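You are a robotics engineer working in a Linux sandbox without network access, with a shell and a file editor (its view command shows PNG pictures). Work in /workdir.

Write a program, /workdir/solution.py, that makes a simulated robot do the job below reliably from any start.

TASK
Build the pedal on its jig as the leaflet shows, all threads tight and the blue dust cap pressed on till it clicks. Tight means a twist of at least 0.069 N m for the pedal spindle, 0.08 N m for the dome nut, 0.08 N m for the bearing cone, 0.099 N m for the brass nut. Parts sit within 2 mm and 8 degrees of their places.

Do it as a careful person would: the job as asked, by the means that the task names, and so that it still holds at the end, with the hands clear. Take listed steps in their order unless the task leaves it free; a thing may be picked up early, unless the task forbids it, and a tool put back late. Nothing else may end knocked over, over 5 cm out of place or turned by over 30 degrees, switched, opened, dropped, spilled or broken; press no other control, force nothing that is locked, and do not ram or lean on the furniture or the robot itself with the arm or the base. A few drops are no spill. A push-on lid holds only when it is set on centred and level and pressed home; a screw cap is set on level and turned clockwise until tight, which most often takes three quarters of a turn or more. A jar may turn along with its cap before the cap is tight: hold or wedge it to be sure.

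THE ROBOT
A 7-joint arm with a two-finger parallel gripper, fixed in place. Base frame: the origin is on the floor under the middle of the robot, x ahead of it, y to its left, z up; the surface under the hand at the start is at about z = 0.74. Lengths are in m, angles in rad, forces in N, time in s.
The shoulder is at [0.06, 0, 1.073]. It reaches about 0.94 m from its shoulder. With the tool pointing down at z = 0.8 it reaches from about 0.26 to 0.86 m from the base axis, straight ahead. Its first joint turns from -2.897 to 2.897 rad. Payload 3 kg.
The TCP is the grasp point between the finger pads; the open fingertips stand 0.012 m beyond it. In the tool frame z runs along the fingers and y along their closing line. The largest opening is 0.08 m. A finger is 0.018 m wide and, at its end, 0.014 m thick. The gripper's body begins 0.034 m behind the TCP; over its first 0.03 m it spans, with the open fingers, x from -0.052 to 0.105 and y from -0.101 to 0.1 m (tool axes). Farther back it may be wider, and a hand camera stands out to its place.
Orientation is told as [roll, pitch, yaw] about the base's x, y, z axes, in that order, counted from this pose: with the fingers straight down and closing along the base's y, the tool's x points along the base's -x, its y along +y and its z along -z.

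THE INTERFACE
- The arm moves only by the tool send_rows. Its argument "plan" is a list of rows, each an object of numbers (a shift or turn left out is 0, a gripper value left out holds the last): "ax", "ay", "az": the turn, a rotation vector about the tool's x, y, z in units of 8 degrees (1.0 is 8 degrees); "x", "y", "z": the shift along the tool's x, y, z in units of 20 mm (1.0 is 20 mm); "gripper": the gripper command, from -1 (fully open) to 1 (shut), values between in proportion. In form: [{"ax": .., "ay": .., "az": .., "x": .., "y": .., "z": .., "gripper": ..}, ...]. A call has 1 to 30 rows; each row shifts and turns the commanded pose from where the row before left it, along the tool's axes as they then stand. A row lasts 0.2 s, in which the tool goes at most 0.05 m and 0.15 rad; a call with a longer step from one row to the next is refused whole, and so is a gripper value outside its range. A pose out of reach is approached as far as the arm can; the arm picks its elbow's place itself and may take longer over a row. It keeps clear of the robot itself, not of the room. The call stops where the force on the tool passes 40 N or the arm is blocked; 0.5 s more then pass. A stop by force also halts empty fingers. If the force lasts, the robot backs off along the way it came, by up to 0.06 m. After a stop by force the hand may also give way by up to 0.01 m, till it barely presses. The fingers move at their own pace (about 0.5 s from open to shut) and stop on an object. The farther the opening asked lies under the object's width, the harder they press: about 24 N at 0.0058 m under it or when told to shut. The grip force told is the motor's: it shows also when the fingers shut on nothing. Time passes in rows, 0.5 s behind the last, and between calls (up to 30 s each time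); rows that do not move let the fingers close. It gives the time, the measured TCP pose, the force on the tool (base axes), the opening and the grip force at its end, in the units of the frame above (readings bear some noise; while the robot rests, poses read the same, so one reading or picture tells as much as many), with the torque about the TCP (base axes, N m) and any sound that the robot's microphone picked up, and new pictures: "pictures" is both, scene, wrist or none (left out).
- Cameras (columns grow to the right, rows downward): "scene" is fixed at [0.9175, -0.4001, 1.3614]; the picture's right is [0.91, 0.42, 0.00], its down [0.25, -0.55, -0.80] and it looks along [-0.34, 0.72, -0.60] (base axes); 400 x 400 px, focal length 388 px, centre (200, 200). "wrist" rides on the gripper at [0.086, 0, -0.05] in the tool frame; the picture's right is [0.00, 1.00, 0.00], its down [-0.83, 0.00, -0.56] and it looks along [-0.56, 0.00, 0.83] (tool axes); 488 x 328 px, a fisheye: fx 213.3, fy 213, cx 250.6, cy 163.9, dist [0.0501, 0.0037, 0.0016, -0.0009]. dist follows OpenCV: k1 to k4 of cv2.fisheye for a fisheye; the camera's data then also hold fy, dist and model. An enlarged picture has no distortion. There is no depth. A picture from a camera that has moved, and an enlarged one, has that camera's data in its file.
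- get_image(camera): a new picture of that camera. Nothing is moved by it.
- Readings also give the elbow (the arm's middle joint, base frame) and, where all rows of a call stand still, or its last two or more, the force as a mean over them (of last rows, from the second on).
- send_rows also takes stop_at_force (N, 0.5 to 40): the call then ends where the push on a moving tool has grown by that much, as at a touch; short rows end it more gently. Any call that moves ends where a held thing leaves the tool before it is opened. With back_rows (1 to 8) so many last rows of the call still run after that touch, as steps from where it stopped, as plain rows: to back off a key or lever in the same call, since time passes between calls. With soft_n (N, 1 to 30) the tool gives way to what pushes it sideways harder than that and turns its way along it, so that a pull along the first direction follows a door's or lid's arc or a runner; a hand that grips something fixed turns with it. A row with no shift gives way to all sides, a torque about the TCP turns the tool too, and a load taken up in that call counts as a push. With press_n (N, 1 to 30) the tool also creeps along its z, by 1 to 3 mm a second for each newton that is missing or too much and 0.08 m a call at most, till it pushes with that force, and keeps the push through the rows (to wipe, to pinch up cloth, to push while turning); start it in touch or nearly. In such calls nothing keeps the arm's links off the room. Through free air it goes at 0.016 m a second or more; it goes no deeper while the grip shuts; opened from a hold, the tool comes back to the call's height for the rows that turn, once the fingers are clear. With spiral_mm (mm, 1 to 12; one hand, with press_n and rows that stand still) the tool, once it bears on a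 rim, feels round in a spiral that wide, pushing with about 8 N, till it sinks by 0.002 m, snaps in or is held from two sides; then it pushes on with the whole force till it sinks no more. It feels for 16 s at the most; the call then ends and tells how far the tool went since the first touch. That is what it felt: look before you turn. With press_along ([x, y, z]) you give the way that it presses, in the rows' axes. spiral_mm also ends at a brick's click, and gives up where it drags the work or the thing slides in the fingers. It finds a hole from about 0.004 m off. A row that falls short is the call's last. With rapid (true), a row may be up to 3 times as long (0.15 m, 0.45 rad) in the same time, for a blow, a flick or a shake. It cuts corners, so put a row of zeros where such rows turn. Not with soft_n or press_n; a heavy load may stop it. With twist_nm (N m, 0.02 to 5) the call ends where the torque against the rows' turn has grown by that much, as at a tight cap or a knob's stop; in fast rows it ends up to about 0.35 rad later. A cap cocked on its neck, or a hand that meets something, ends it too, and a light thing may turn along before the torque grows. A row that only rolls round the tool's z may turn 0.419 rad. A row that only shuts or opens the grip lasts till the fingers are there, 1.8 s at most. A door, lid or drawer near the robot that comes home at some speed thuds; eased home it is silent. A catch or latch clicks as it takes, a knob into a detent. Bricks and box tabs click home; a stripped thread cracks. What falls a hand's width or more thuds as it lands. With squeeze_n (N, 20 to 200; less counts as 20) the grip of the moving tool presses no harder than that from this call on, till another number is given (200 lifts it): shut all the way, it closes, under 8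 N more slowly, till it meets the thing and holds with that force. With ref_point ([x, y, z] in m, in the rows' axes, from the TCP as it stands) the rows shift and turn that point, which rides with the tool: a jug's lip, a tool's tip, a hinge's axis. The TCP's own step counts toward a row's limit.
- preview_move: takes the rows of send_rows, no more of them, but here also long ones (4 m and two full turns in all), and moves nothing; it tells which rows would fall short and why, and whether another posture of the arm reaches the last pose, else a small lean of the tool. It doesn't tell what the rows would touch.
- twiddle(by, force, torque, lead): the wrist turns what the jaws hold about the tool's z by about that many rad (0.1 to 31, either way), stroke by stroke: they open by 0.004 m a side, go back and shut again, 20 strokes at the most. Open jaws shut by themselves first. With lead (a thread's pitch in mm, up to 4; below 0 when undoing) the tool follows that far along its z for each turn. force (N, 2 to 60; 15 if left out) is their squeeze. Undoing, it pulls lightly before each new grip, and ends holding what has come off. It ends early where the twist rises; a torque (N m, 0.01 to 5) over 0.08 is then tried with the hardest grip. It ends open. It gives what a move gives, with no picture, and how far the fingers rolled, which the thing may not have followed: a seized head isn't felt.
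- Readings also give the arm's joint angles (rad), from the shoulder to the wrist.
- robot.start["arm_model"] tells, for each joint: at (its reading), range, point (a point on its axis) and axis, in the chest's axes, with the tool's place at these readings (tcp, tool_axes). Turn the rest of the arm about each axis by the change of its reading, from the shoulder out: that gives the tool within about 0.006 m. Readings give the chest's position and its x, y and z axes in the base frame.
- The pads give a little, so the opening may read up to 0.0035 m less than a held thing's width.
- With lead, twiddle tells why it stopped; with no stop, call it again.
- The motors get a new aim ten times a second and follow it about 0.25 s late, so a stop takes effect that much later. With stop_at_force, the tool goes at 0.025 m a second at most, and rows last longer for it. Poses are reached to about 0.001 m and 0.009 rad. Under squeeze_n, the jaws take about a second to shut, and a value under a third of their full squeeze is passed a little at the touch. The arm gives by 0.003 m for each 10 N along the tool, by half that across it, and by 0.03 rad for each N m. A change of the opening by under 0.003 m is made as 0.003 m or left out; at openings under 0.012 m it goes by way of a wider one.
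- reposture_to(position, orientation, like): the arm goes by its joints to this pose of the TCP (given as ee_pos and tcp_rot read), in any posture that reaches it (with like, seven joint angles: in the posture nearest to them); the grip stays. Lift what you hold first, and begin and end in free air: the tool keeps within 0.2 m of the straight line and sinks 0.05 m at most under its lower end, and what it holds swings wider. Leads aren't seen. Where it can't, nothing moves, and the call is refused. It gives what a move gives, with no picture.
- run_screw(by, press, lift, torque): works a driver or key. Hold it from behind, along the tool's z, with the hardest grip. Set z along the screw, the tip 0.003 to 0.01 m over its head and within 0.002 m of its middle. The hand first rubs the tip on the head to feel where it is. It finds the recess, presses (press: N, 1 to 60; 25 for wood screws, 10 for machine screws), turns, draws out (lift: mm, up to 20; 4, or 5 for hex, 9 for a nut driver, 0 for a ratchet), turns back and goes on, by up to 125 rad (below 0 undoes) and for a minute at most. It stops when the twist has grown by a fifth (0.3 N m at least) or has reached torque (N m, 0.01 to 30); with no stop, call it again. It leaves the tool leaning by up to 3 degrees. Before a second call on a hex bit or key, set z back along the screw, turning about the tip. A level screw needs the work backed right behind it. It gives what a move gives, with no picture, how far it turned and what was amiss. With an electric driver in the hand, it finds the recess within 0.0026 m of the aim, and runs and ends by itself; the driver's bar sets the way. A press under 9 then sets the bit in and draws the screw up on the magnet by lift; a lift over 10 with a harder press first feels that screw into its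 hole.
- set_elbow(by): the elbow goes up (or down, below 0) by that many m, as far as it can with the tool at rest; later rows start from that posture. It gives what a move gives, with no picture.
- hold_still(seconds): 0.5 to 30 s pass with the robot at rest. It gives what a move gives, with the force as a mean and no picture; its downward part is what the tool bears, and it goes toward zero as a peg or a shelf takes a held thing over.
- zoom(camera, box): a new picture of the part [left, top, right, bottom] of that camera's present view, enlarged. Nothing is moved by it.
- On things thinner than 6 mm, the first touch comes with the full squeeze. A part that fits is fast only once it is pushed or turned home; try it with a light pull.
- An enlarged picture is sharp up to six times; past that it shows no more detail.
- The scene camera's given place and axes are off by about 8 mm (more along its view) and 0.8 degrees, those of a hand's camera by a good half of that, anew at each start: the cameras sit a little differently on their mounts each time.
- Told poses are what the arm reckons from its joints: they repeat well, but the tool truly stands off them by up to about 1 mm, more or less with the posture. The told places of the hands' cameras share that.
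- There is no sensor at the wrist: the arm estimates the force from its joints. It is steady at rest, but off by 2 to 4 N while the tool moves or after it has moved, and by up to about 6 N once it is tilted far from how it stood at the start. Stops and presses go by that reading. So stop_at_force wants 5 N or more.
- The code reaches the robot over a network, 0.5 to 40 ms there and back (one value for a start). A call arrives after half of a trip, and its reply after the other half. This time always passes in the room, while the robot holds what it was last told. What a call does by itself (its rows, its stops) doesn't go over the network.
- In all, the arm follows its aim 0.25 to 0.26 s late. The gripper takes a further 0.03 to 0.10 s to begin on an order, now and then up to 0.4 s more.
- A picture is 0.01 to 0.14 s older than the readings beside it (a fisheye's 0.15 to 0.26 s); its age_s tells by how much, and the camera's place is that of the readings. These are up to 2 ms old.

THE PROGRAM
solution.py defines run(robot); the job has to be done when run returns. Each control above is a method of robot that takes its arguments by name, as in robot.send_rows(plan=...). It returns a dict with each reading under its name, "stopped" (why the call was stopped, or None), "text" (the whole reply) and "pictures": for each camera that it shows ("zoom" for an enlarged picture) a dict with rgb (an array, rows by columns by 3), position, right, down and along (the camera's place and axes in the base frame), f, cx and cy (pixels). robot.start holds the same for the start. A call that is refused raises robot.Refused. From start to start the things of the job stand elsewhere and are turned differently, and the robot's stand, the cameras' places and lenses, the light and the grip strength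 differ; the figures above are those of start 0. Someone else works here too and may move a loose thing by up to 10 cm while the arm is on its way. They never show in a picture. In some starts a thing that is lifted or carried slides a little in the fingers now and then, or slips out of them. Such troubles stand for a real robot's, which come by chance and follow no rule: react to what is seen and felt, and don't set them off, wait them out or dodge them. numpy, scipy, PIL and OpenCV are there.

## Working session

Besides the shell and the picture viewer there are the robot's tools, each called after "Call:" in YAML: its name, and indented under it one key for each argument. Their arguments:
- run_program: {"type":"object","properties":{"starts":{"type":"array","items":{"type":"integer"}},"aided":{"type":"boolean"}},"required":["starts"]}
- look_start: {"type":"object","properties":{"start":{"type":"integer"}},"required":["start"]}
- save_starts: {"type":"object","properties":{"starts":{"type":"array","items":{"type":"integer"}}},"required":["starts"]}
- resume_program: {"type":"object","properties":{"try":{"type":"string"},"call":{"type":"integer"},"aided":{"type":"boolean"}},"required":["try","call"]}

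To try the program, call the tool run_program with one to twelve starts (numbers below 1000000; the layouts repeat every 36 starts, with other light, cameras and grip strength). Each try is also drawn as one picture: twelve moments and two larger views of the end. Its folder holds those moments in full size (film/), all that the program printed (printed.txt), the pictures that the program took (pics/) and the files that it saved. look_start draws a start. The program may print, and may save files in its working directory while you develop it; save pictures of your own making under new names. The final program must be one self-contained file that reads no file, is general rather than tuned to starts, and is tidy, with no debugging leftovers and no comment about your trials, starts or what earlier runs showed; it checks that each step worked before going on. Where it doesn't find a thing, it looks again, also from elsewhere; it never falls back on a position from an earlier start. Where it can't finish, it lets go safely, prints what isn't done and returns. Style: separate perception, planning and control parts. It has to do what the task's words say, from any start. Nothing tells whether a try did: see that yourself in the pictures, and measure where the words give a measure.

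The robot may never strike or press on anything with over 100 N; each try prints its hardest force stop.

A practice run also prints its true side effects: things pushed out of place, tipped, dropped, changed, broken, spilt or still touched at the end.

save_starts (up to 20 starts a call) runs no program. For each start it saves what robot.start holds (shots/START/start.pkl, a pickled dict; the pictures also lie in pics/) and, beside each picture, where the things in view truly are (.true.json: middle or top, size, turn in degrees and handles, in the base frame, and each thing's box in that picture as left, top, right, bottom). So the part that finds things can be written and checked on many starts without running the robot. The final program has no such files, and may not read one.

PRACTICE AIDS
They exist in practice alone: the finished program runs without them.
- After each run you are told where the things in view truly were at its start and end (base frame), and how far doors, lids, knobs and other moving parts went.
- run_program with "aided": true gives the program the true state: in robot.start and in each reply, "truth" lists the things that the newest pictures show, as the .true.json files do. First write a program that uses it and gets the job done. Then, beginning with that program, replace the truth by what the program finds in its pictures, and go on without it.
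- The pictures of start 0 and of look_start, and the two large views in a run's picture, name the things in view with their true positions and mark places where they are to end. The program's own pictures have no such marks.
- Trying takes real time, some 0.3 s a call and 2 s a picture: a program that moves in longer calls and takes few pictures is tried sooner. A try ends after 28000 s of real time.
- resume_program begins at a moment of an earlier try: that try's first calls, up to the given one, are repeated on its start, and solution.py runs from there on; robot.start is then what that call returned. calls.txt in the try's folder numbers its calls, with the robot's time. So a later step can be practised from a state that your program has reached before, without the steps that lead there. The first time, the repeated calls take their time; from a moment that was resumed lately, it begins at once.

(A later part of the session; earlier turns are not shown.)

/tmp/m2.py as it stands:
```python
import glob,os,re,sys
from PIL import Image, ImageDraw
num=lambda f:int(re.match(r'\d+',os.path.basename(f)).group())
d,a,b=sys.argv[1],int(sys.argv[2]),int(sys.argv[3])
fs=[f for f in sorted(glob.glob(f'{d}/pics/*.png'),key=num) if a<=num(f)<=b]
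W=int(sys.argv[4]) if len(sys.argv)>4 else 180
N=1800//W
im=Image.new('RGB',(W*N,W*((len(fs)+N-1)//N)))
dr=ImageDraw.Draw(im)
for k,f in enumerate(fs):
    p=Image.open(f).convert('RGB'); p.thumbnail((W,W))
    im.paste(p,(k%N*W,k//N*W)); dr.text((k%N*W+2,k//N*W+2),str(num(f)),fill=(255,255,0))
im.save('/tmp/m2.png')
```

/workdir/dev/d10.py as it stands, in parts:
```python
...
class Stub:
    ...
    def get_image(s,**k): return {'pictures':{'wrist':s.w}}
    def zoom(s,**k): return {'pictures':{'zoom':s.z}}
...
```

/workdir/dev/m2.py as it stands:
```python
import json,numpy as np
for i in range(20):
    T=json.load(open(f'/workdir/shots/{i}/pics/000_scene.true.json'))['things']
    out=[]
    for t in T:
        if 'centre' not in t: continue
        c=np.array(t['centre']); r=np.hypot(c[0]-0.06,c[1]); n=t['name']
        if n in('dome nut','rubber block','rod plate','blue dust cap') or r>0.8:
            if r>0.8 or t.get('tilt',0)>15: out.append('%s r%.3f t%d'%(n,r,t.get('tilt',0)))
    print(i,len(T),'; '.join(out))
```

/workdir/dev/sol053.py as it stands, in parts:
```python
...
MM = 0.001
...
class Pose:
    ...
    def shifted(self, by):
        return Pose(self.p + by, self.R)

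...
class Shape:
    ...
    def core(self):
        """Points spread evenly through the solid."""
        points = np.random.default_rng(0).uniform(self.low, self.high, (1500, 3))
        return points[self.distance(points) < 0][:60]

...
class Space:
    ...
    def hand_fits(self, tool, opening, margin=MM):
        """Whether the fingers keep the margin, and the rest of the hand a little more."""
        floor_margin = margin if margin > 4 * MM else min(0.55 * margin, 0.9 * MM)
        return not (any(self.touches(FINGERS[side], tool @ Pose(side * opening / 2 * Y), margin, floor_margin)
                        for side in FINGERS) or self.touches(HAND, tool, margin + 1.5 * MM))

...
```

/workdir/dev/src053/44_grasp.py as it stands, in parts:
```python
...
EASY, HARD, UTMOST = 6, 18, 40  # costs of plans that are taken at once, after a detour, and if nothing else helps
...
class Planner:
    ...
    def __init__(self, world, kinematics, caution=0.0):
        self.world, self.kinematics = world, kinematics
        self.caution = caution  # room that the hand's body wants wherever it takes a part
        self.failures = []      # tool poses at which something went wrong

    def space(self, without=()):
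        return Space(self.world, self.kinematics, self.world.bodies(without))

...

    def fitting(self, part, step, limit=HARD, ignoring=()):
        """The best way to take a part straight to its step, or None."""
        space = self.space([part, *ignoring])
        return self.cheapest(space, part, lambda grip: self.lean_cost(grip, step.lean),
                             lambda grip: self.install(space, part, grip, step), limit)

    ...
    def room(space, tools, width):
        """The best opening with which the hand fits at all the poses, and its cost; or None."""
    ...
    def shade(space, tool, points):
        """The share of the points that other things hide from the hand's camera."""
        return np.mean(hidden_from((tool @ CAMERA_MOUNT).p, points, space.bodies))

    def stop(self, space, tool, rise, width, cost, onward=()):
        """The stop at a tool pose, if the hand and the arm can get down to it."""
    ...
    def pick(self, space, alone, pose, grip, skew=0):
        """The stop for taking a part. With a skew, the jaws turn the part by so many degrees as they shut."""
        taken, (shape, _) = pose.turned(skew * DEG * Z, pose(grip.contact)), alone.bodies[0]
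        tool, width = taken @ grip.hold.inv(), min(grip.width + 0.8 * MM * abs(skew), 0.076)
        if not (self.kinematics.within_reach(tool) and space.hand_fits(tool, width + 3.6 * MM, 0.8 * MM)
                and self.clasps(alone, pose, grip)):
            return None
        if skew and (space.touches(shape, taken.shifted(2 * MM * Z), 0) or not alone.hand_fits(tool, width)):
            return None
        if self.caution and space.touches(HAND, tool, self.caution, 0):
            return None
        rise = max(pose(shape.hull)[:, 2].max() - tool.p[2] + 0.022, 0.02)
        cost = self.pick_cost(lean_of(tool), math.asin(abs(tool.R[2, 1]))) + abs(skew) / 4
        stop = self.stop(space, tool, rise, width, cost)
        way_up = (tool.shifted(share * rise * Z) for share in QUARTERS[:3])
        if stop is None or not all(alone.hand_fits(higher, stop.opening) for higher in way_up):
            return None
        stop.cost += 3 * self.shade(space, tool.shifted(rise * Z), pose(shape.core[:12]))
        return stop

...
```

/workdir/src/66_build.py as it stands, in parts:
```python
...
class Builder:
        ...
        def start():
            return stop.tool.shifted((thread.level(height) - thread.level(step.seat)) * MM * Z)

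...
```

View /tmp/m2.png

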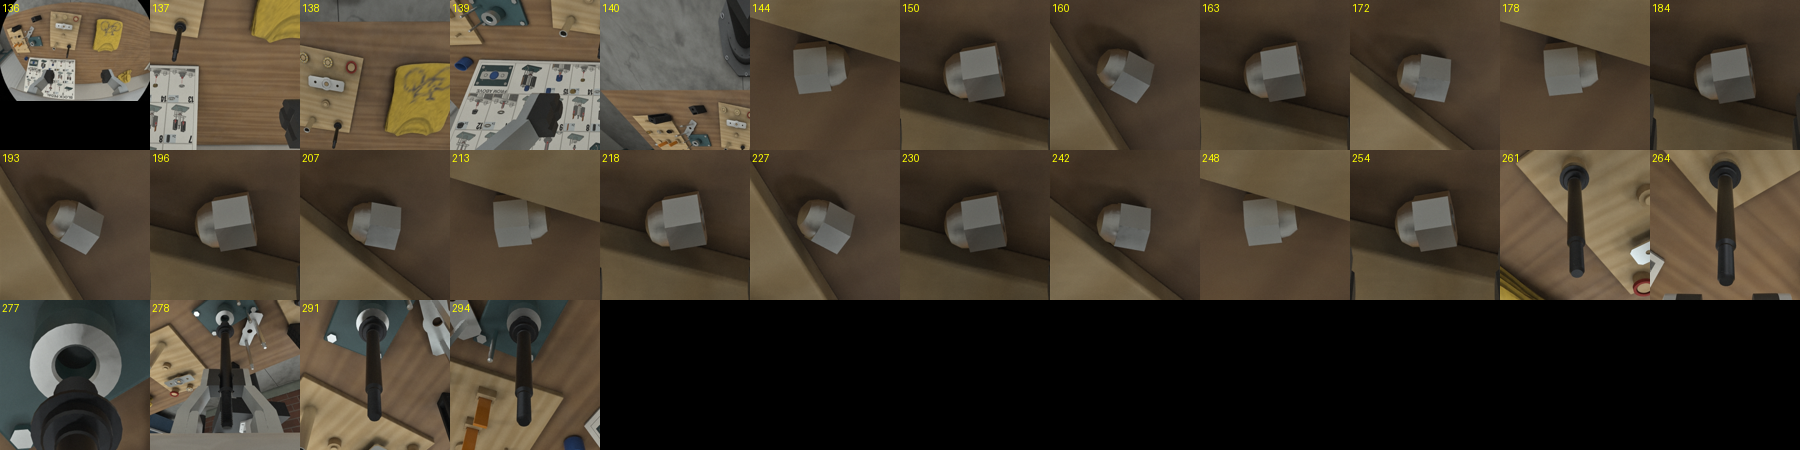

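```bash
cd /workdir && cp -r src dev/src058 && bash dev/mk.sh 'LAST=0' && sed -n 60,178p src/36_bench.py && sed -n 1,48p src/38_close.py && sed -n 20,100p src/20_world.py
```

```text
    stencil = [((WOOD, BOARD), [rect(-210, 210, -22, -6)]), ((METAL,), [rect(-200, 200, 4, 14)]),
               ((WOOD,), [rect(-240, -220, 0, 12)]), ((WOOD,), [rect(220, 240, 0, 12)])]
    fit, pose = chart.place(stencil, np.arange(0, 360, 4) * DEG)
    if fit < 0.4:
        return None
    return fit_pose(LEAFLET.shape, pose, views, (10, 10, 0.2, 0.05, 0.05, 3), reaches=(10, 8, 6, 4, 3),
                    pivot=np.zeros(3))


def find_boards(world, views):
    """Places both boards; gives whether they showed clearly."""
    chart = Chart(views, world.jig.pose([0, 0, 0.01]), 0.5)
    stencil = [((BOARD,), [box(168, 228)]), ((WOOD, METAL, BLACK, TEAL), [box(184, 244), box(208, 268)])]
    allowed, outlines = np.ones(chart.points.shape[:2], bool), []
    for _ in world.boards:
        fit, pose = chart.place(stencil, np.arange(0, 180, 3) * DEG, allowed)
        if fit < 0.4:
            return False
        allowed &= np.linalg.norm(chart.points - pose.p, axis=-1) > 0.17
        pose = fit_pose(BLANK, pose.shifted(-0.01 * Z), views, (8, 8, 0.2, 0.05, 0.05, 4), reaches=(7, 5, 3, 2, 1.2))
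        outlines.append([pose, pose.turned(math.pi * Z)])

    def merit(board, pose):
        if board.pose is not None:
            return -np.dot(board.pose.gap(pose), (10, 1))
        return sum(np.mean(view.colour_at(pose(part.home[1] + part.shape.core)) == part.kind.colour)
                   for part in world.parts if part.home[0] is board for view in views)

    choices = [poses for order in (outlines, outlines[::-1]) for poses in itertools.product(*order)]
    for board, pose in zip(world.boards, max(choices, key=lambda poses: sum(map(merit, world.boards, poses)))):
        board.pose = pose
    return True


def find_fixtures(world, views):
    """Places the table, the leaflet and the boards; gives whether all of them showed."""
    chart = Chart(views, world.jig.pose.p, 0.56)
    world.table = chart.table()
    world.leaflet.pose = find_leaflet(chart, views) or world.leaflet.pose
    return find_boards(world, views) and world.leaflet.pose is not None


def blobs(world, view, mask, least):
    """The mask's patches on the table that no known thing explains: outlines (pixels) and areas (m^2)."""
    scale = view.scale(np.array([*view.pose.p[:2], world.level]))
    solids = [(view.pose @ pose)(shape.hull) for shape, pose in view.hand[1:]]
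    for thing in world.known():
        pieces = list(map(thing.pose, thing.shape.corners))
        if thing.deck:
            base = pieces.pop(0)
            pieces += [base[[i, (i + 1) % 4, i + 4, (i + 1) % 4 + 4]] for i in range(4)]
        solids += pieces
    on_table = cv2.erode(np.uint8(view.covered([world.table], 0)), np.ones((5, 5), np.uint8))
    mask = on_table * (mask & ~view.covered(solids, round(3 * MM * scale)))
    mask[view.covered([world.leaflet.pose(LEAFLET.shape.hull)], round(9 * MM * scale))] = 0
    for operation, size in ((cv2.MORPH_CLOSE, 3 * MM), (cv2.MORPH_OPEN, 2.5 * MM)):
        mask = cv2.morphologyEx(mask, operation, np.ones((int(size * scale) | 1,) * 2, np.uint8))
    outlines = cv2.findContours(mask, cv2.RETR_EXTERNAL, cv2.CHAIN_APPROX_NONE)[0]
    found = [(outline[:, 0] + 0.5, cv2.contourArea(outline) / scale ** 2) for outline in outlines]
    return [(outline, area) for outline, area in found if area > least]


def find_clutter(world, views):
    """Takes large unexplained patches for things that are in the hand's way."""
    world.clutter = []
    for view in views:
        for outline, _ in blobs(world, view, np.isin(view.colours, (BRASS, AMBER, RED)), 0.0025):
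            corners = view.on_level(outline, world.level + 0.02)[:, :2] / MM
            corners = cv2.approxPolyDP(cv2.convexHull(np.float32(corners)), 4, True)[:, 0]
            if len(corners) > 2:
                shape = Shape(20).prism(corners.tolist(), 0, 50).done()
                world.clutter.append(Thing('clutter', Kind(shape, WOOD), Pose(world.level * Z)))


def seek(part, world, views):
    """The likeness and pose of the best match for a part among the patches that nothing explains."""
    kind, radius = part.kind, part.shape.radius
    seeds = []
    for view in views:
        for penalty, mask in ((0, view.colours == kind.colour), (0.7, view.busy)):
            for outline, _ in blobs(world, view, mask, min(0.15 * radius ** 2, 60 * MM ** 2)):
                sight = view.rays((outline.min(0) + outline.max(0)) / 2)
                size = np.linalg.norm(np.ptp(view.on_level(outline, world.level + 0.01), axis=0)) / 2
                seeds.append((penalty + abs(math.log(size / radius)), view, sight, abs(size - radius)))
    best, tried = (0, None), []
    for _, view, sight, excess in sorted(seeds, key=rating):
        point = view.pose.p + sight * (world.level + 0.008 - view.pose.p[2]) / sight[2]
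        if len(tried) < 10 and best[0] < SURE and all(np.linalg.norm(point - p) > 0.6 * radius for p in tried):
            tried.append(point)
            span = np.clip(excess + 0.2 * radius, 5 * MM, max(radius, 12 * MM))
            score, pose = search(kind, views, resting_poses(kind, view.pose.p, sight, world), span, world.bodies())
            exposed = max(np.mean(~view.hidden(pose(part.shape.core), world.bodies())) for view in views)
            score *= min(1, exposed / 0.6) * 0.6 ** world.letdowns(part, pose)
            if score > best[0] and world.bears(part, pose) and not world.taken(part, pose):
                best = score, pose
    return best


def find_on_peg(world, part, views):
    """The likeness and pose of the best match for a part that stands on its peg."""
    guesses = [world.peg(part) @ Pose(R=R) for R in attitudes(part.kind, [Z])]
    return search(part.kind, views, guesses, 3 * MM, world.bodies([part]), level=True)


def find_parts(world, views, parts, least=LIKELY):
    """Looks for each part where it was, or on its peg, and then for the others all over the table."""
    for part in parts:
        last, part.pose = part.pose, None
        if last:
            score, pose = search(part.kind, views, [last], 3 * MM, world.bodies())
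        else:
            score, pose = find_on_peg(world, part, views)
        if score * 0.8 ** world.letdowns(part, pose) > (LIKELY + least) / 2 and not world.taken(part, pose):
            part.pose = pose
    find_clutter(world, views)
    for part in sorted(parts, key=lambda part: -part.shape.radius):
        if part.pose is None:
            score, pose = seek(part, world, views)
            part.pose = pose if score > least else None


FINE = (1.5, 1, 0.7, 0.5, 0.35)     # mm within which edges are sought, round by round
DOUBT = 0.09    # by how much an unexpected pose has to fit better than the expected one


def polish(world, part, pose, views):
    """Refines a part's pose, taking it to rest flat on something unless the views speak against that.

    Gives the likeness, the pose and whether it is plain that the part rests so.
    """
    others, shape = world.bodies([part]), part.shape
    turn, lift = 0.4 if part.kind.keyed and world.on_peg(part) else 8, 0.8 if len(views) > 1 else 0.1
    free, lead = fit_pose(shape, pose, views, (2, 2, 2, 5, 5, 8), others, FINE), math.inf
    if part.kind.marks:
        pose, lead = likeliest_flip(part.kind.marks, free, views, others)
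        free = fit_pose(shape, pose, views, (2, 2, 2, 5, 5, 8), others, FINE)
    results = [(likeness(part.kind, free, views, others)[0] - DOUBT, free, False)]
    for guess in (pose, free):
        flat = world.settled(part, guess, views[-1].pose.p - guess(shape.centre))
        if flat:
            flat = fit_pose(shape, flat, views, (2, 2, lift, 0.2, 0.2, turn), others, FINE)
            sunk = np.clip(world.floor(flat(shape.centre)) - flat(shape.hull)[:, 2].min(), 0, 3 * MM)
            results.append((likeness(part.kind, flat, views, others)[0], flat.shifted(sunk * Z), lead > 11))
    return max(results, key=rating)


def likeliest_flip(marks, pose, views, others):
    """Of the four poses that fill the same box, the one whose marks are best confirmed, and its lead."""
    flips = [pose @ Pose().turned(math.pi * axis, marks.centre) for axis in (0 * X, X, Y, Z)]
    evidence = [sum((edge_hits(view, marks, flip, others)[0] - 0.45).sum() for view in views) for flip in flips]
    return flips[np.argmax(evidence)], np.diff(sorted(evidence))[-1]


def examine(world, part, views, hints=(), doubts=0):
    """Finds a part in near views of the place where it was, farther off with each doubt; gives what `polish` gives."""
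    guesses, found, eye = [part.pose], [part.pose, *hints], views[0].pose.p
    if world.on_peg(part, 0.03):
        found += [world.peg(part), find_on_peg(world, part, views)[1]]
    if not world.on_peg(part):
        guesses += resting_poses(part.kind, eye, unit(part.centre - eye), world)
    match = search(part.kind, views, guesses, (5 + 7 * doubts) * MM, world.bodies([part]))[1]
    found.append(match)
    if not part.kind.reversible:
        turn = math.pi / 2 * match.R[:, 2] if part.kind.marks else math.pi * unit(np.cross(match.R[:, 2], X + Z))
        found.append(world.settled(part, match.turned(turn, match(part.shape.centre))))
    return max((polish(world, part, pose, views) for pose in filter(None, found)), key=rating)

class World:
    """What the robot knows of the bench."""

    def __init__(self):
        self.level = 0.74
        self.jig = Thing('jig', JIG, deck=(0.056, 0.037))
        self.leaflet = Thing('leaflet', LEAFLET)
        self.boards = [Thing('board', kind, deck=(0.087, 0.117)) for kind in BOARDS]
        self.clutter = []
        self.built = []         # the parts of the steps that are done
        self.mirages = []       # kinds and places of parts that a near look did not bear out
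        self.table = None       # the corners of the table's top
        self.parts = [Thing(name, KINDS[name], home=(board, np.array(place) * MM))
                      for board, stock in zip(self.boards, STOCK) for name, *place in stock]

    def known(self, without=()):
        things = [self.jig, self.leaflet] + self.boards + self.clutter + self.parts
        return [thing for thing in things if thing.pose is not None and thing not in without]

    def bodies(self, without=()):
        return [(thing.shape, thing.pose) for thing in self.known(without)]

    def floor(self, points):
        """Height of the table, board or jig base under each point."""
        heights = np.full(np.shape(points)[:-1], self.level)
        for thing in [self.jig] + self.boards:
            if thing.pose is not None:
                local = (points - thing.pose.p) @ thing.pose.R
                heights[(np.abs(local[..., :2]) < thing.deck).all(-1)] = self.level + DECK
        return heights

    def wall_distance(self, point):
        """How far a point lies short of the wall, which is taken to begin a little way behind the leaflet."""
        return math.inf if self.jig.pose is None else 0.46 - self.jig.pose.inv()(point)[1]

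    def edge_distance(self, point):
        """How far a point lies within the edge of the table."""
        return cv2.pointPolygonTest(np.float32(self.table[:, :2]), point[:2], True)

    def taken(self, part, pose):
        """Whether another part fills the room that this one would take in that pose."""
        core = pose(part.shape.core)
        return any(np.mean(other.shape.distance(other.pose.inv()(core)) < 0) > 0.6
                   for other in self.parts if other is not part and other.pose is not None)

    def covered(self, part, pose):
        """Whether another part would keep this one from being lifted straight up from that pose."""
        middle = pose(part.shape.centre)
        overhead = [(shape, other) for shape, other in self.bodies([part]) if other(shape.hull)[:, 2].min() > middle[2]]
        return hidden_from(middle + 10 * Z, pose(part.shape.core), overhead).any()

    def letdowns(self, part, pose):
        """How often such a part was looked for in vain near that pose."""
        centre = pose(part.shape.centre)
        return sum(kind is part.kind and np.linalg.norm(place - centre) < 0.012 for kind, place in self.mirages)

    def bears(self, part, pose):
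        """Whether the part could lie there, on the table or on something that stands on it."""
        corners = pose(part.shape.hull)
        on_table = self.edge_distance(pose(part.shape.centre)) > -6 * MM
        return on_table and -6 * MM < (corners[:, 2] - self.floor(corners)).min() < 6 * MM

    def loose(self):
        return [part for part in self.parts if part not in self.built]

    def strays(self):
        return [part for part in self.loose() if part.pose is not None and not self.on_peg(part)]

    def fixed(self):
        return [self.jig, self.leaflet] + self.boards + self.built

    def part_for(self, step):
        return next(part for part in self.loose() if part.name == step.part)

    def peg(self, part):
        board, place = part.home
        return board.pose @ Pose(place)

    def on_peg(self, part, within=8 * MM):
        return part.pose is not None and np.linalg.norm(self.peg(part)(part.shape.centre) - part.centre) < within
```

Call:
run_program:
  starts: [726]
  aided: false

```text
start 726: the program ran to its end; ended at 236 s after 163 calls; force stops 0; side effects: none; picture: runs/059_start726/film.png
truly, at the start (base frame, m): red seal ring middle [0.335, 0.396, 0.766], turned -55.0 degrees; ball cage middle [0.369, 0.347, 0.764], turned -55.0 degrees; ball cage middle [0.404, 0.298, 0.764], turned -55.0 degrees; rod plate middle [0.604, 0.213, 0.784], turned -180.0 degrees; pedal barrel middle [0.537, 0.414, 0.785], turned -55.0 degrees; rubber block middle [0.695, 0.355, 0.775], turned 122.0 degrees; amber reflector middle [0.731, 0.194, 0.779], turned -43.0 degrees; rubber block middle [0.626, 0.12, 0.785], turned -166.0 degrees; amber reflector middle [0.773, 0.155, 0.779], turned -43.0 degrees; cup plate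 middle [0.412, 0.376, 0.767], turned -55.0 degrees; pedal spindle middle [0.488, 0.484, 0.816], turned -55.0 degrees; bearing cone middle [0.69, 0.15, 0.766], turned -43.0 degrees; blue dust cap middle [0.879, 0.277, 0.754], turned -108.0 degrees; folded yellow t-shirt middle [0.265, 0.612, 0.771], turned -44.0 degrees; steel parts board middle [0.446, 0.4, 0.754], turned -55.0 degrees; folded yellow t-shirt middle [0.269, 0.622, 0.75], turned -46.0 degrees
truly, at the end (base frame, m): red seal ring middle [0.335, 0.396, 0.766], turned -55.0 degrees; ball cage middle [0.369, 0.347, 0.764], turned -55.0 degrees; ball cage middle [0.404, 0.298, 0.764], turned -55.0 degrees; rod plate middle [0.604, 0.213, 0.784], turned -180.0 degrees; pedal barrel middle [0.537, 0.414, 0.785], turned -55.0 degrees; rubber block middle [0.477, 0.223, 0.775], turned 58.0 degrees; amber reflector middle [0.731, 0.194, 0.779], turned -43.0 degrees; rubber block middle [0.626, 0.12, 0.785], turned -166.0 degrees; amber reflector middle [0.773, 0.155, 0.779], turned -43.0 degrees; cup plate middle [0.412, 0.376, 0.767], turned -55.0 degrees; cone washer middle [0.733, 0.111, 0.763], turned -43.0 degrees; pedal spindle middle [0.488, 0.484, 0.816], turned -55.0 degrees; bearing cone middle [0.69, 0.15, 0.766], turned -43.0 degrees; brass nut middle [0.775, 0.072, 0.763], turned -43.0 degrees; blue dust cap middle [0.879, 0.277, 0.754], turned -108.0 degrees; steel parts board middle [0.446, 0.4, 0.754], turned -55.0 degrees
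```

```bash
cd /workdir; cut -c1-230 runs/059_start726/log.txt; python3 /tmp/m2.py runs/058_start726 60 134 150;  sed -n 55,102p runs/058_start726/calls.txt | awk '{printf "%s:%s:%s ", $1,$2,substr($4,1,1)}'
```

```text
  47  55 cal 6 s0.81 [647.25 279.44 739.84] yaw -44.9 tilt 0.0 [-2.3  0.9 -0.9  2.1  3.3  3.4  0.1 -0.4 -0.3 -0.3 -0.1]
  47  55 survey #1 9.3s rod plate (17.8 -72.5 1.1 y-134.9 t5.9); cap (165.6 163.4 27.7 y-135.1 t179.0); block (99.1 -123.7 8.7 y-121.2 t0.3); block (-17.2 87.2 -0.6 y166.6 t0.2); dome nut (291.5 46.0 -1.2 y48.5 t2.9); dome nut (26
  47  55 awkward ['block', 'dome nut', 'dome nut', 'cap']
  66  58  look #2 block s0.78 flat (-16.7 86.5 0.0 y167.1 t0.1) moved 1.1 1.2s
  66  58  plan transfer block c0.1 w25 pad[0 4] pick f167 l0 o35 > f103 l0 z0 o35 4.1s
  78  61  conf #3 s0.80 alone 0.73/215 flat (-16.7 86.4 0.0 y167.0 t0.1) d [-0.  -0.1 -0. ]
  80  63  align 2 [-0.2  0.3 -0.4] 0.3deg
  86  67  took o24.8/25.4 F31 off [0.6 0.  0.3]
  91  70  hold #4 s0.59 d [-0.31  0.01  2.72] [-0.1 -1.  -0. ] o24.8
  95  74  hold #5 s0.64 d [ 0.   -0.   -0.01] [-0. -0. -0.] o24.8
  99  78  align 4 [ 0.3 -0.1 -0.8] 0.2deg
 101  79  release (-79.1 -163.0 0.7 y103.1 t0.9)
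 106  84  look #6 block s0.67 flat (-79.3 -163.2 0.0 y103.4 t0.1) moved 0.3 1.3s
 117  90  look #7 dome nut s0.79 flat (292.1 44.4 0.0 y45.1 t0.1) moved 1.9 0.6s
 117  90  plan transfer dome nut c2.6 w11 pad[-5  9] pick f-164 l-20 o21 > f108 l-20 z1 o21 0.8s
 134  98  conf #8 s0.82 alone 0.77/185 flat (292.1 44.5 0.2 y-75.0 t0.2) d [ 0.  -0.   0.1]
 136 100  align 2 [-0.3 -0.   0.1] 0.2deg
 141 104  took o10.5/11.0 F31 off [ 0.4  0.  -0.1]
 146 107  hold #9 s0.79 d [ 0.05 -0.02  0.  ] [-0.2 -0.2  0. ] o10.5
 149 109  align 2 [ 0.1  0.1 -0.5] 0.2deg
 151 110  release (-79.8 79.2 0.6 y-161.3 t0.3)
 158 115  look #10 dome nut s0.82 flat (-79.4 79.6 0.0 y-161.2 t0.2) moved 0.6 0.5s
 164 118  look #11 dome nut s0.79 flat (264.9 126.4 0.1 y80.6 t0.2) moved 1.8 0.5s
 164 118  plan transfer dome nut c12.8 w11 pad[-6 10] pick f-117 l-35 o27 > f100 l-35 z0 o21 1.1s
 177 123  conf #12 s0.78 alone 0.77/211 flat (264.8 126.6 0.2 y-39.1 t0.1) d [0.1 0.2 0.1]
 179 125  align 2 [ 0.3 -0.1 -0.2] 0.2deg
 184 129  took o10.3/11.0 F32 off [-0.1  0.  -0.4]
 186 130   * send_rows z137.5 F [1.6, -1.5, -1.0] o0.0 heard: thud | stopped in row 5: the held thing left the tool; the commanded pose is now the measured one
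 187 131 TROUBLE the dome nut slipped out of the jaws o0.0 F24.8
 206 157 survey #13 3.7s rod plate (17.8 -72.4 1.3 y-134.9 t6.0); cap (165.5 163.2 28.2 y-135.2 t176.2); block (99.1 -123.9 8.8 y-121.5 t0.3); block (-79.7 -162.6 -0.5 y103.2 t0.3); dome nut (-80.8 81.1 -1.0 y-158.6 t2.0); dome nu
 206 157 awkward ['dome nut', 'cap']
 206 157 TROUBLE there is no place to look from o80.0 F0.0
 219 158 awkward ['dome nut', 'cap']
 219 158 TROUBLE there is no place to look from o80.0 F0.0
 222 159 awkward ['dome nut', 'cap']
 222 159 TROUBLE there is no place to look from o80.0 F0.1
 225 160 awkward ['dome nut', 'cap']
 225 160 TROUBLE there is no place to look from o80.0 F0.1
 228 161 awkward ['dome nut', 'cap']
 228 161 TROUBLE there is no place to look from o80.0 F0.2
 232 162 awkward ['dome nut', 'cap']
 232 162 TROUBLE there is no place to look from o80.0 F0.1
 235 163 awkward ['dome nut', 'cap']
 235 163 TROUBLE there is no place to look from o80.0 F0.0
 235 163 END real 234 cpu 70 rss 292
55:45.3:z 56:76.4:s 57:77.5:h 58:77.5:z 59:89.8:s 60:90.8:h 61:90.9:z 62:92.0:s 63:93.0:h 64:95.1:s 65:96.2:h 66:97.1:s 67:98.4:s 68:102.8:s 69:103.9:h 70:103.9:z 71:105.4:s 72:106.5:h 73:108.8:s 74:109.7:s 75:111.1:s 76:112.7:s 77:113.7:h 78:113.8:z 79:120.9:s 80:121.9:h 81:122.0:z 82:126.0:s 83:129.2:r 84:130.9:s 85:132.0:h 86:132.0:z 87:133.7:s 88:136.7:r 89:139.6:s 90:140.6:h 91:140.7:z 92:141.8:s 93:142.8:h 94:144.7:s 95:145.8:h 96:146.7:s 97:147.8:s 98:148.9:h 99:150.1:s 100:154.2:s 101:155.2:h 102:155.3:g 
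```

View /tmp/m2.png

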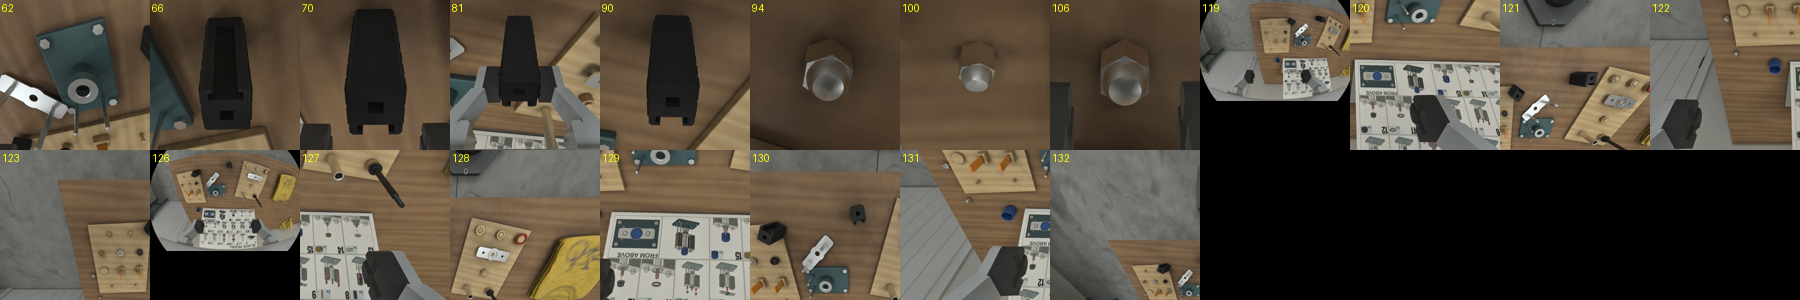

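Call:
resume_program:
  try: "058_start726"
  call: 101
  aided: false

```text
start 726: the program ran to its end; ended at 509 s after 209 calls; force stops 0; side effects: none; picture: runs/060_start726/film.png
truly, at the start (base frame, m): red seal ring middle [0.335, 0.396, 0.766], turned -55.0 degrees; ball cage middle [0.369, 0.347, 0.764], turned -55.0 degrees; ball cage middle [0.404, 0.298, 0.764], turned -55.0 degrees; rod plate middle [0.604, 0.213, 0.784], turned -180.0 degrees; pedal barrel middle [0.537, 0.414, 0.785], turned -55.0 degrees; rubber block middle [0.695, 0.355, 0.775], turned 122.0 degrees; amber reflector middle [0.731, 0.194, 0.779], turned -43.0 degrees; rubber block middle [0.626, 0.12, 0.785], turned -166.0 degrees; amber reflector middle [0.773, 0.155, 0.779], turned -43.0 degrees; cup plate middle [0.412, 0.376, 0.767], turned -55.0 degrees; pedal spindle middle [0.488, 0.484, 0.816], turned -55.0 degrees; bearing cone middle [0.69, 0.15, 0.766], turned -43.0 degrees; blue dust cap middle [0.879, 0.277, 0.754], turned -108.0 degrees; folded yellow t-shirt middle [0.265, 0.612, 0.771], turned -44.0 degrees; steel parts board middle [0.446, 0.4, 0.754], turned -55.0 degrees; folded yellow t-shirt middle [0.269, 0.622, 0.75], turned -46.0 degrees
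truly, at the end (base frame, m): red seal ring middle [0.335, 0.396, 0.766], turned -55.0 degrees; ball cage middle [0.369, 0.347, 0.764], turned -55.0 degrees; ball cage middle [0.404, 0.298, 0.764], turned -55.0 degrees; rod plate middle [0.604, 0.213, 0.784], turned -180.0 degrees; pedal barrel middle [0.537, 0.414, 0.785], turned -55.0 degrees; rubber block middle [0.477, 0.223, 0.775], turned 58.0 degrees; amber reflector middle [0.731, 0.194, 0.779], turned -43.0 degrees; rubber block middle [0.626, 0.12, 0.785], turned -166.0 degrees; amber reflector middle [0.773, 0.155, 0.779], turned -43.0 degrees; cup plate middle [0.412, 0.376, 0.767], turned -55.0 degrees; cone washer middle [0.733, 0.111, 0.763], turned -43.0 degrees; pedal spindle middle [0.488, 0.484, 0.816], turned -55.0 degrees; dome nut middle [0.507, 0.257, 0.746], turned -68.0 degrees; bearing cone middle [0.69, 0.15, 0.766], turned -43.0 degrees; brass nut middle [0.775, 0.072, 0.763], turned -43.0 degrees; blue dust cap middle [0.722, -0.049, 0.754], turned -75.0 degrees
```

```bash
cd /workdir; grep "survey #13" runs/059_start726/log.txt | cut -c200-400; cut -c1-200 runs/060_start726/log.txt
```

```text
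1.1 -1.0 y-158.6 t2.0); dome nut (320.0 200.4 5.2 y-122.0 t95.4)
 199  55 cal 6 s0.81 [647.16 279.3  739.64] yaw -45.0 tilt 0.0 [-2.1  0.9 -0.8  2.2  2.1  3.4  0.  -0.5  0.2  0.  -0.1]
 199  55 survey #1 29.0s rod plate (18.1 -72.7 1.5 y-134.9 t5.9); cap (165.7 162.7 28.4 y-135.0 t178.4); block (98.5 -124.0 9.6 y-120.3 t0.5); block (-79.6 -162.9 -0.5 y101.8 t0.0); dome nut (264.6 12
 199  55 awkward ['dome nut', 'dome nut', 'cap']
 233  58  look #2 dome nut s0.81 flat (265.2 127.0 0.0 y80.5 t0.1) moved 0.8 0.5s
 233  58  plan transfer dome nut c15.3 w11 pad[-5  9] pick f-105 l-40 o40 > f-11 l-40 z0 o17 1.2s
 246  63  conf #3 s0.81 alone 0.78/212 flat (264.7 127.0 0.6 y-39.2 t0.0) d [-0.3  0.3  0.5]
 248  65  align 2 [0.  0.1 0.2] 0.4deg
 253  69  took o11.5/11.0 F32 off [0.1 0.  0.1]
 256  71 REFUSED reposture_to it found no way there; nothing moved
 270  76  hold #4 s0.60 d [ 0.13 -0.    0.14] [-0.2  0.7 -0.3] o11.5
 272  78  align 2 [0.2 0.3 0.4] 0.3deg
 274  79  release (-79.9 80.7 0.8 y78.7 t0.1)
 281  84  look #5 dome nut s0.83 flat (-79.6 80.5 0.0 y55.0 t0.1) moved 0.3 0.5s
 288  87  look #6 dome nut s0.78 flat (279.0 22.7 5.5 y-91.2 t89.9) moved 0.7 0.5s
 288  87  plan transfer dome nut c33.9 w12 pad[-5  8] pick f-171 l-10 o41 > f100 l-10 z6 o22 4.8s
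 303  92  conf #7 s0.79 alone 0.81/195 flat (279.2 22.9 5.7 y33.0 t89.9) d [0.3 0.  0.2]
 305  94  align 2 [ 0.1 -0.1  0.3] 0.4deg
 310  98  took o13.7/12.0 F31 off [-0.4  0.   0.1]
 315 101  hold #8 s0.41 d [ 0.8   0.02 -0.92] [-0.4 45.9  0.3] o13.7
 323 105  hold #9 s0.46 d [-0.1   0.04 -0.14] [-0.3 -0.   0.2] o13.7
 325 107  align 2 [-0.  -0.3 -0.2] 0.2deg
 328 108  release (-100.8 -66.1 7.9 y177.4 t89.8)
 339 114  look #10 dome nut s0.81 flat (-96.6 -66.0 5.5 y158.7 t90.0) moved 1.8 0.5s
 339 114  plan transfer dome nut c20.8 w13 pad[5 8] pick f-79 l0 o23 > f100 l0 z6 o23 2.3s
 347 117  look #11 cap s0.82 FREE (166.3 162.2 28.7 y-135.0 t179.8) moved 0.9 0.5s
 351 120  look #12 cap s0.85 flat (166.0 162.1 28.8 y-135.0 t179.8) moved 0.6 0.7s
 351 120  plan transfer cap c24.8 w31 pad[0 8] pick f-75 l-40 o41 > f40 l30 z23 o41 32.8s
 390 125  conf #13 s0.82 alone 0.70/179 flat (165.8 162.1 28.8 y15.2 t179.9) d [-0.2  0.2 -0. ]
 392 127  align 2 [0.1 0.2 0. ] 0.3deg
 399 131  took o30.0/31.0 F18 off [0.5 0.  0.1]
 408 135  hold #14 s0.95 d [-0.13  0.   -0.04] [ 0.1 -0.6  0.1] o30.0
 410 137  align 2 [-0.1 -0.5 -1. ] 0.3deg
 412 138  release (269.7 -189.1 22.7 y130.8 t110.1)
 419 143  look #15 cap s0.90 flat (262.6 -196.3 15.6 y130.4 t90.2) moved 3.3 0.4s
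 419 143  plan transfer cap c6.6 w31 pad[0 4] pick f-139 l25 o41 > f-19 l-55 z3 o41 1.4s
 431 148  conf #16 s0.84 alone 0.91/178 flat (262.4 -196.6 15.6 y-49.7 t90.1) d [-0.4 -0.1  0. ]
 435 153  align 5 [-0.3  0.6  0.2] 0.3deg
 442 157  took o30.4/31.0 F18 off [ 0.8  0.  -0.1]
 452 162  hold #17 s0.97 d [-0.2  -0.01 -0.08] [-0.  -0.5 -0.1] o30.4
 456 166  align 4 [-0.   0.4 -0.2] 0.3deg
 459 167  release (281.8 -180.5 3.3 y70.9 t10.3)
 464 172  look #18 cap s0.86 flat (284.4 -179.7 0.0 y70.9 t0.1) moved 2.6 0.4s
 464 172 awkward ['dome nut']
 474 175  look #19 dome nut s0.03 flat (-97.4 -58.1 5.5 y-17.9 t90.0) moved 4.1 0.4s
 486 180  look #20 dome nut s0.02 flat (-97.8 -58.0 5.5 y111.6 t90.0) moved 4.3 0.9s
 491 183  look #21 dome nut s0.06 flat (-126.1 -54.4 5.5 y37.9 t90.0) moved 30.5 1.5s
 491 183 TROUBLE the dome nut was not found o79.6 F0.1
 508 209 survey #22 3.3s rod plate (17.8 -72.5 1.6 y-134.9 t6.0); cap (284.7 -178.8 -2.2 y70.9 t0.4); block (99.4 -123.8 8.8 y-121.3 t0.4); block (-79.6 -162.7 -0.6 y102.8 t0.2); dome nut (-80.7 81.6 
 508 209 awkward []
 508 209 END real 405 cpu 116 rss 317
```

```bash
cd /workdir && cat > solution.py <<'E'
def run(robot):
    print(robot.start['text'][:900])
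    robot.get_image(camera='wrist')
    robot.zoom(camera='wrist', box=[150, 130, 350, 300])
E
```

```text
(no output)
```

Call:
resume_program:
  try: "058_start726"
  call: 133
  aided: false

```text
start 726: the program ran to its end; ended at 202 s after 2 calls; force stops 0; side effects: pedal board is still touched; picture: runs/061_start726/film.png
truly, at the start (base frame, m): red seal ring middle [0.335, 0.396, 0.766], turned -55.0 degrees; ball cage middle [0.369, 0.347, 0.764], turned -55.0 degrees; ball cage middle [0.404, 0.298, 0.764], turned -55.0 degrees; rod plate middle [0.604, 0.213, 0.784], turned -180.0 degrees; pedal barrel middle [0.537, 0.414, 0.785], turned -55.0 degrees; rubber block middle [0.695, 0.355, 0.775], turned 122.0 degrees; amber reflector middle [0.731, 0.194, 0.779], turned -43.0 degrees; rubber block middle [0.626, 0.12, 0.785], turned -166.0 degrees; amber reflector middle [0.773, 0.155, 0.779], turned -43.0 degrees; cup plate middle [0.412, 0.376, 0.767], turned -55.0 degrees; pedal spindle middle [0.488, 0.484, 0.816], turned -55.0 degrees; bearing cone middle [0.69, 0.15, 0.766], turned -43.0 degrees; blue dust cap middle [0.879, 0.277, 0.754], turned -108.0 degrees; folded yellow t-shirt middle [0.265, 0.612, 0.771], turned -44.0 degrees; steel parts board middle [0.446, 0.4, 0.754], turned -55.0 degrees; folded yellow t-shirt middle [0.269, 0.622, 0.75], turned -46.0 degrees
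truly, at the end (base frame, m): red seal ring middle [0.335, 0.396, 0.766], turned -55.0 degrees; rod plate middle [0.604, 0.213, 0.784], turned -180.0 degrees; rubber block middle [0.477, 0.223, 0.775], turned 58.0 degrees; amber reflector middle [0.731, 0.194, 0.779], turned -43.0 degrees; rubber block middle [0.626, 0.12, 0.785], turned -166.0 degrees; amber reflector middle [0.774, 0.155, 0.779], turned -43.0 degrees; cup plate middle [0.412, 0.376, 0.767], turned -55.0 degrees; dome nut middle [0.924, 0.182, 0.746], turned -84.0 degrees; dome nut middle [0.862, 0.105, 0.746], turned -12.0 degrees; bearing cone middle [0.691, 0.15, 0.766], turned -43.0 degrees; brass nut middle [0.776, 0.072, 0.763], turned -43.0 degrees; blue dust cap middle [0.879, 0.277, 0.754], turned -108.0 degrees; rubber parts board middle [0.76, 0.14, 0.753], turned -43.0 degrees; pedal leaflet middle [0.773, 0.52, 0.873], turned -47.0 degrees
time: 201.9
ee_pos: [0.8655, 0.1035, 0.763]
tcp_rot: [-0.009, 0.18, 2.721]
contact_force: [-0.8, -0.9, 1.7]
ft_torque: [0.09, -0.12, 0.14]
opening: 0.0292
gripper_force: 0.0
joint angles: [0.134, 1.253, 0.014, 0.894, -0.134, 0.843, -2.503]
elbow: [0.3831, 0.0448, 1.093]
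joints allow a turn about the tool's z of: [4.887, -1.222]
chest position: [0.0, -0.0, 1.0728]
chest axes: [[1.0, 0.0, 0.0], [0.0, 1.0, 0.0], [0.0, 0.0, 1.0]]
stopped in row 7: the force on the tool changed by as much as was asked; the commanded pose now lies on the row's line, as far along as the tool got
```

```bash
cd /workdir && cat src/*.py > solution.py; ls runs/061_start726/pics; python3 /tmp/m2.py runs/061_start726 1 2000 600
```

```text
158_wrist.json
158_wrist.png
159_zoom.json
159_zoom.png
```

View /tmp/m2.png

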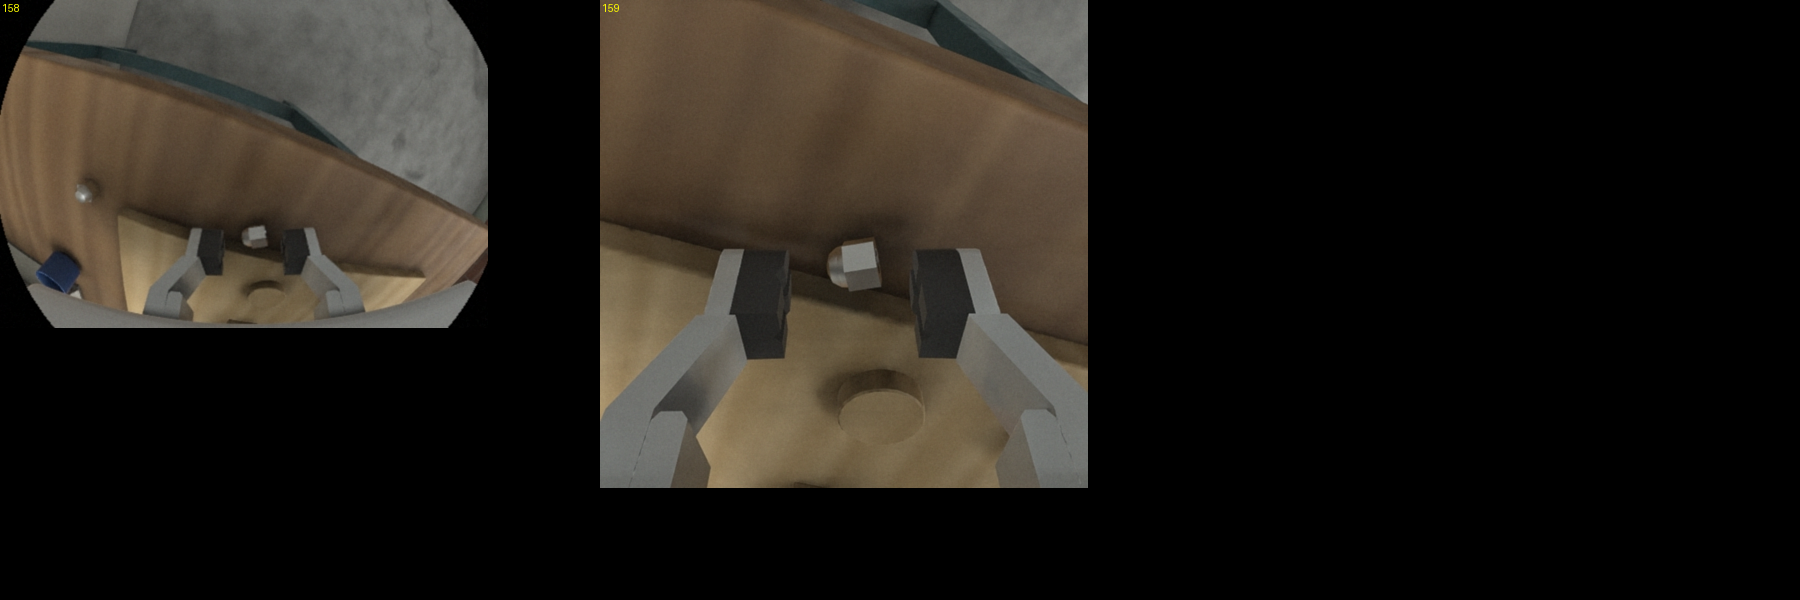

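```bash
cd /workdir
cat dev/x.py; cat dev/d1.py | head -40; sed -n 95,118p src/10_shape.py; sed -n 105,115p src/12_models.py
```

```text
"""experiment helpers; exec'd by dev solution.py"""
exec(open('/workdir/dev/lib.py').read())
import os
LOG=open('log.txt','a',buffering=1)
def log(*a): print(*a,file=LOG)
def fmt(p): return '%s yaw %.1f tilt %.1f'%(np.round(p.p*1e3,2),p.yaw/DEG,p.tilt/DEG)
def say(arm,tag=''):
    r=arm.reply; log(tag,'t',r['time'],'(%d)'%(time.time()-T0),np.round(arm.pose.p*1e3,1),'F',r['contact_force'],'T',r['ft_torque'],'open %.1f'%(r['opening']*1e3),r['gripper_force'],'|',' | '.join(l for l in r['text'].split('\n') if l.split(':')[0] not in ('time','ee_pos','tcp_rot','contact_force','ft_torque','opening','gripper_force','joint angles','elbow','chest position','chest axes',"joints allow a turn about the tool's z of",'stops so far')))
N=[0]; T0=time.time()
def snap(im,tag):
    N[0]+=1; cv2.imwrite('o%03d_%s.png'%(N[0],tag.replace(' ','_')),im[...,::-1])
def scene_zoom(robot,p,half,tag,s=[]):
    if not s: s.append(View(robot.get_image(camera='scene')['pictures']['scene']))
    v=s[0]; u=v.project(np.array(p,float)); h=half*v.scale(p)
    pic=robot.zoom(camera='scene',box=[float(x) for x in (*np.maximum(u-h,0),*np.minimum(u+h,400))])['pictures']['zoom']; snap(pic['rgb'],tag); return pic
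# dropped parts: can they be fetched?
from r1 import *
rng=np.random.default_rng(1)
run=sys.argv[1]; names=sys.argv[2:]
seen=set()
for k,st in enumerate(STEPS):
    if st.part in seen or (names and st.part.replace(' ','_') not in names): continue
    seen.add(st.part)
    for up in (Z,*KINDS[st.part].rests):
      for rep in range(2):
        w,pl=getplanner(run,k); part=w.part_for(st); part.pose=None
        s=pl.spots(part,pl.space())[rep]
        P=Pose(s,rot(rng.uniform(0,6.3)*Z)@turn_onto(up,Z)); P=P.shifted((s-P(part.shape.centre))*[1,1,0]); part.pose=P.shifted((w.level-P(part.shape.hull)[:,2].min())*Z)
        out=[]; t=time.time()
        for n in range(4):
            p=(st.better and pl.fitting(part,st.better)) or pl.fitting(part,st,EASY)
            if p: out.append('fit '+desc(w,p)); break
            q=pl.transfer(part)
            if q is None or (n and part.uprightness(q.place.tool@q.grip.hold)<part.uprightness(part.pose)+.3):
                out.append('utmost '+desc(w,pl.fitting(part,st,UTMOST))); break
            out.append('T c%.0f t%.0f'%(q.cost,(q.place.tool@q.grip.hold).tilt/DEG)); part.pose=q.place.tool@q.grip.hold; part.pose=w.toppled(part)
        print(st.part,np.round(up,1),' ; '.join(out),'%.0fs'%(time.time()-t),flush=True)
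        if len(out)==1 and out[0].startswith('fit'): break
        self.halo = halo * MM
        return self

    def skin(self):
        """Points spread over the solid's surface."""
        gap = max(2.5 * MM, self.radius / 25)
        points = []
        for corners in self.corners:
            lower, upper = np.split(corners, 2)
            rings = [lower + t * (upper - lower) for t in steps(np.abs(upper - lower).max(), gap)]
            middle = upper.mean(0)
            rings += [middle + t * (upper - middle) for t in steps(np.abs(upper - middle).max(), 1.6 * gap)]
            for ring in rings:
                points += [a + np.outer(steps(np.linalg.norm(b - a), gap)[1:], b - a)
                           for a, b in zip(ring, np.roll(ring, -1, 0))]
        points = np.vstack(points)
        return points[np.unique(np.round(points / (0.6 * gap)), axis=0, return_index=True)[1]]

    def core(self):
        """Points spread evenly through the solid."""
        points = np.random.default_rng(0).uniform(self.low, self.high, (1500, 3))
        return points[self.distance(points) < 0][:60]
def board_shape(pegs, holders=()):
    """A parts board. Each peg is its place and the radius and top of each of its steps."""
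    shape = Shape(3.0).prism(box(175, 235), 0, 10, lower=False, sides=False)
    for at, *profile in pegs:
        for (r, top), foot in zip(profile, [10] + [top for _, top in profile]):
            shape.lathe([(r, foot), (r, top)], at, rims=[1])
    for at in holders:
        shape.prism(box(15, 24, at), 10, 24, lower=False)
    return shape.done()
```

```bash
cd /workdir && cat dev/r1.py; cat dev/ed.py; python3 - <<'E'
import re
def sub(f,a,b):
    s=open(f).read(); assert s.count(a)==1,(f,a); open(f,'w').write(s.replace(a,b))
sub('src/44_grasp.py',"""        self.failures = []      # tool poses at which something went wrong
""","""        self.failures = []      # tool poses at which something went wrong
        self.bumps = []         # places short of which the fingers came down on something
""")
sub('src/44_grasp.py',"""    def fitting(self, part, step, limit=HARD, ignoring=()):
""","""    def wariness(self, space, stop):
        \"\"\"The cost of a narrow fit where the fingers have come down on something: each time they want more room.\"\"\"
        count = sum(np.linalg.norm(place - stop.tool.p) < 0.025 for place in self.bumps)
        return sum(12 for margin in (1.8, 2.8, 3.8)[:count] if not space.hand_fits(stop.tool, stop.opening, margin * MM))

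    def fitting(self, part, step, limit=HARD, ignoring=()):
""")
sub('src/44_grasp.py',"""        stop.cost += 3 * self.shade(space, tool.shifted(rise * Z), pose(shape.core[:12]))
""","""        stop.cost += 3 * self.shade(space, tool.shifted(rise * Z), pose(shape.core[:12])) + self.wariness(space, stop)
""")
E
```

```text
from c import *
import sys,os
def getplanner(run,k):
    d=pickle.load(open(f'/workdir/runs/{run}/s{k}.pkl','rb')); w=restore(World(),d['world'])
    st=pickle.load(open('/workdir/shots/0/start.pkl','rb')); st=dict(st); st['arm_model']=d['start']['arm_model']
    return w,Planner(w,Kinematics(st))
def desc(w,p):
    if p is None: return 'NONE'
    g=p.grip; f=lambda t:'f%d l%d'%(wrap(facing(t)-w.jig.pose.yaw)/DEG,np.sign(-t.R[2,0])*round(lean_of(t)/DEG))
    return 'c%.1f (g%.1f p%.1f s%.1f) w%.0f pad%s pick %s o%.0f > %s z%.1f t%.0f o%.0f'%(p.cost,g.cost,p.pick.cost,p.place.cost,g.width*1e3,np.round(g.hold(g.contact)[::2]*1e3,1),f(p.pick.tool),p.pick.opening*1e3,f(p.place.tool),w.height(p.place.tool@g.hold),(p.place.tool@g.hold).tilt/DEG,p.place.opening*1e3)
if __name__=='__main__':
  for run,k in (('033_start88',0),('033_start88',11),('033_start112',11),('033_start115',11),('033_start112',10),('033_start115',10)):
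    if not os.path.exists(f'/workdir/runs/{run}/s{k}.pkl'): continue
    w,pl=getplanner(run,k)
    for p in w.loose():
        if p.name=='dome nut' and p.pose is not None and p.pose.tilt>1:
            t=time.time(); print(run,k,jf(w,p.pose),desc(w,pl.transfer(p)),'%.1fs'%(time.time()-t))
def sub(f,a,b):
    f='/workdir/'+(f if '/' in f else 'src/'+f+'.py'); s=open(f).read(); assert s.count(a)==1,(f,a,s.count(a)); open(f,'w').write(s.replace(a,b))
def swap(f,start,end,new):
    f='/workdir/'+(f if '/' in f else 'src/'+f+'.py'); s=open(f).read(); assert s.count(start)==1,(f,start,s.count(start)); a=s.index(start); b=s.index(end,a+1) if end else len(s); open(f,'w').write(s[:a]+new+s[b:])
```

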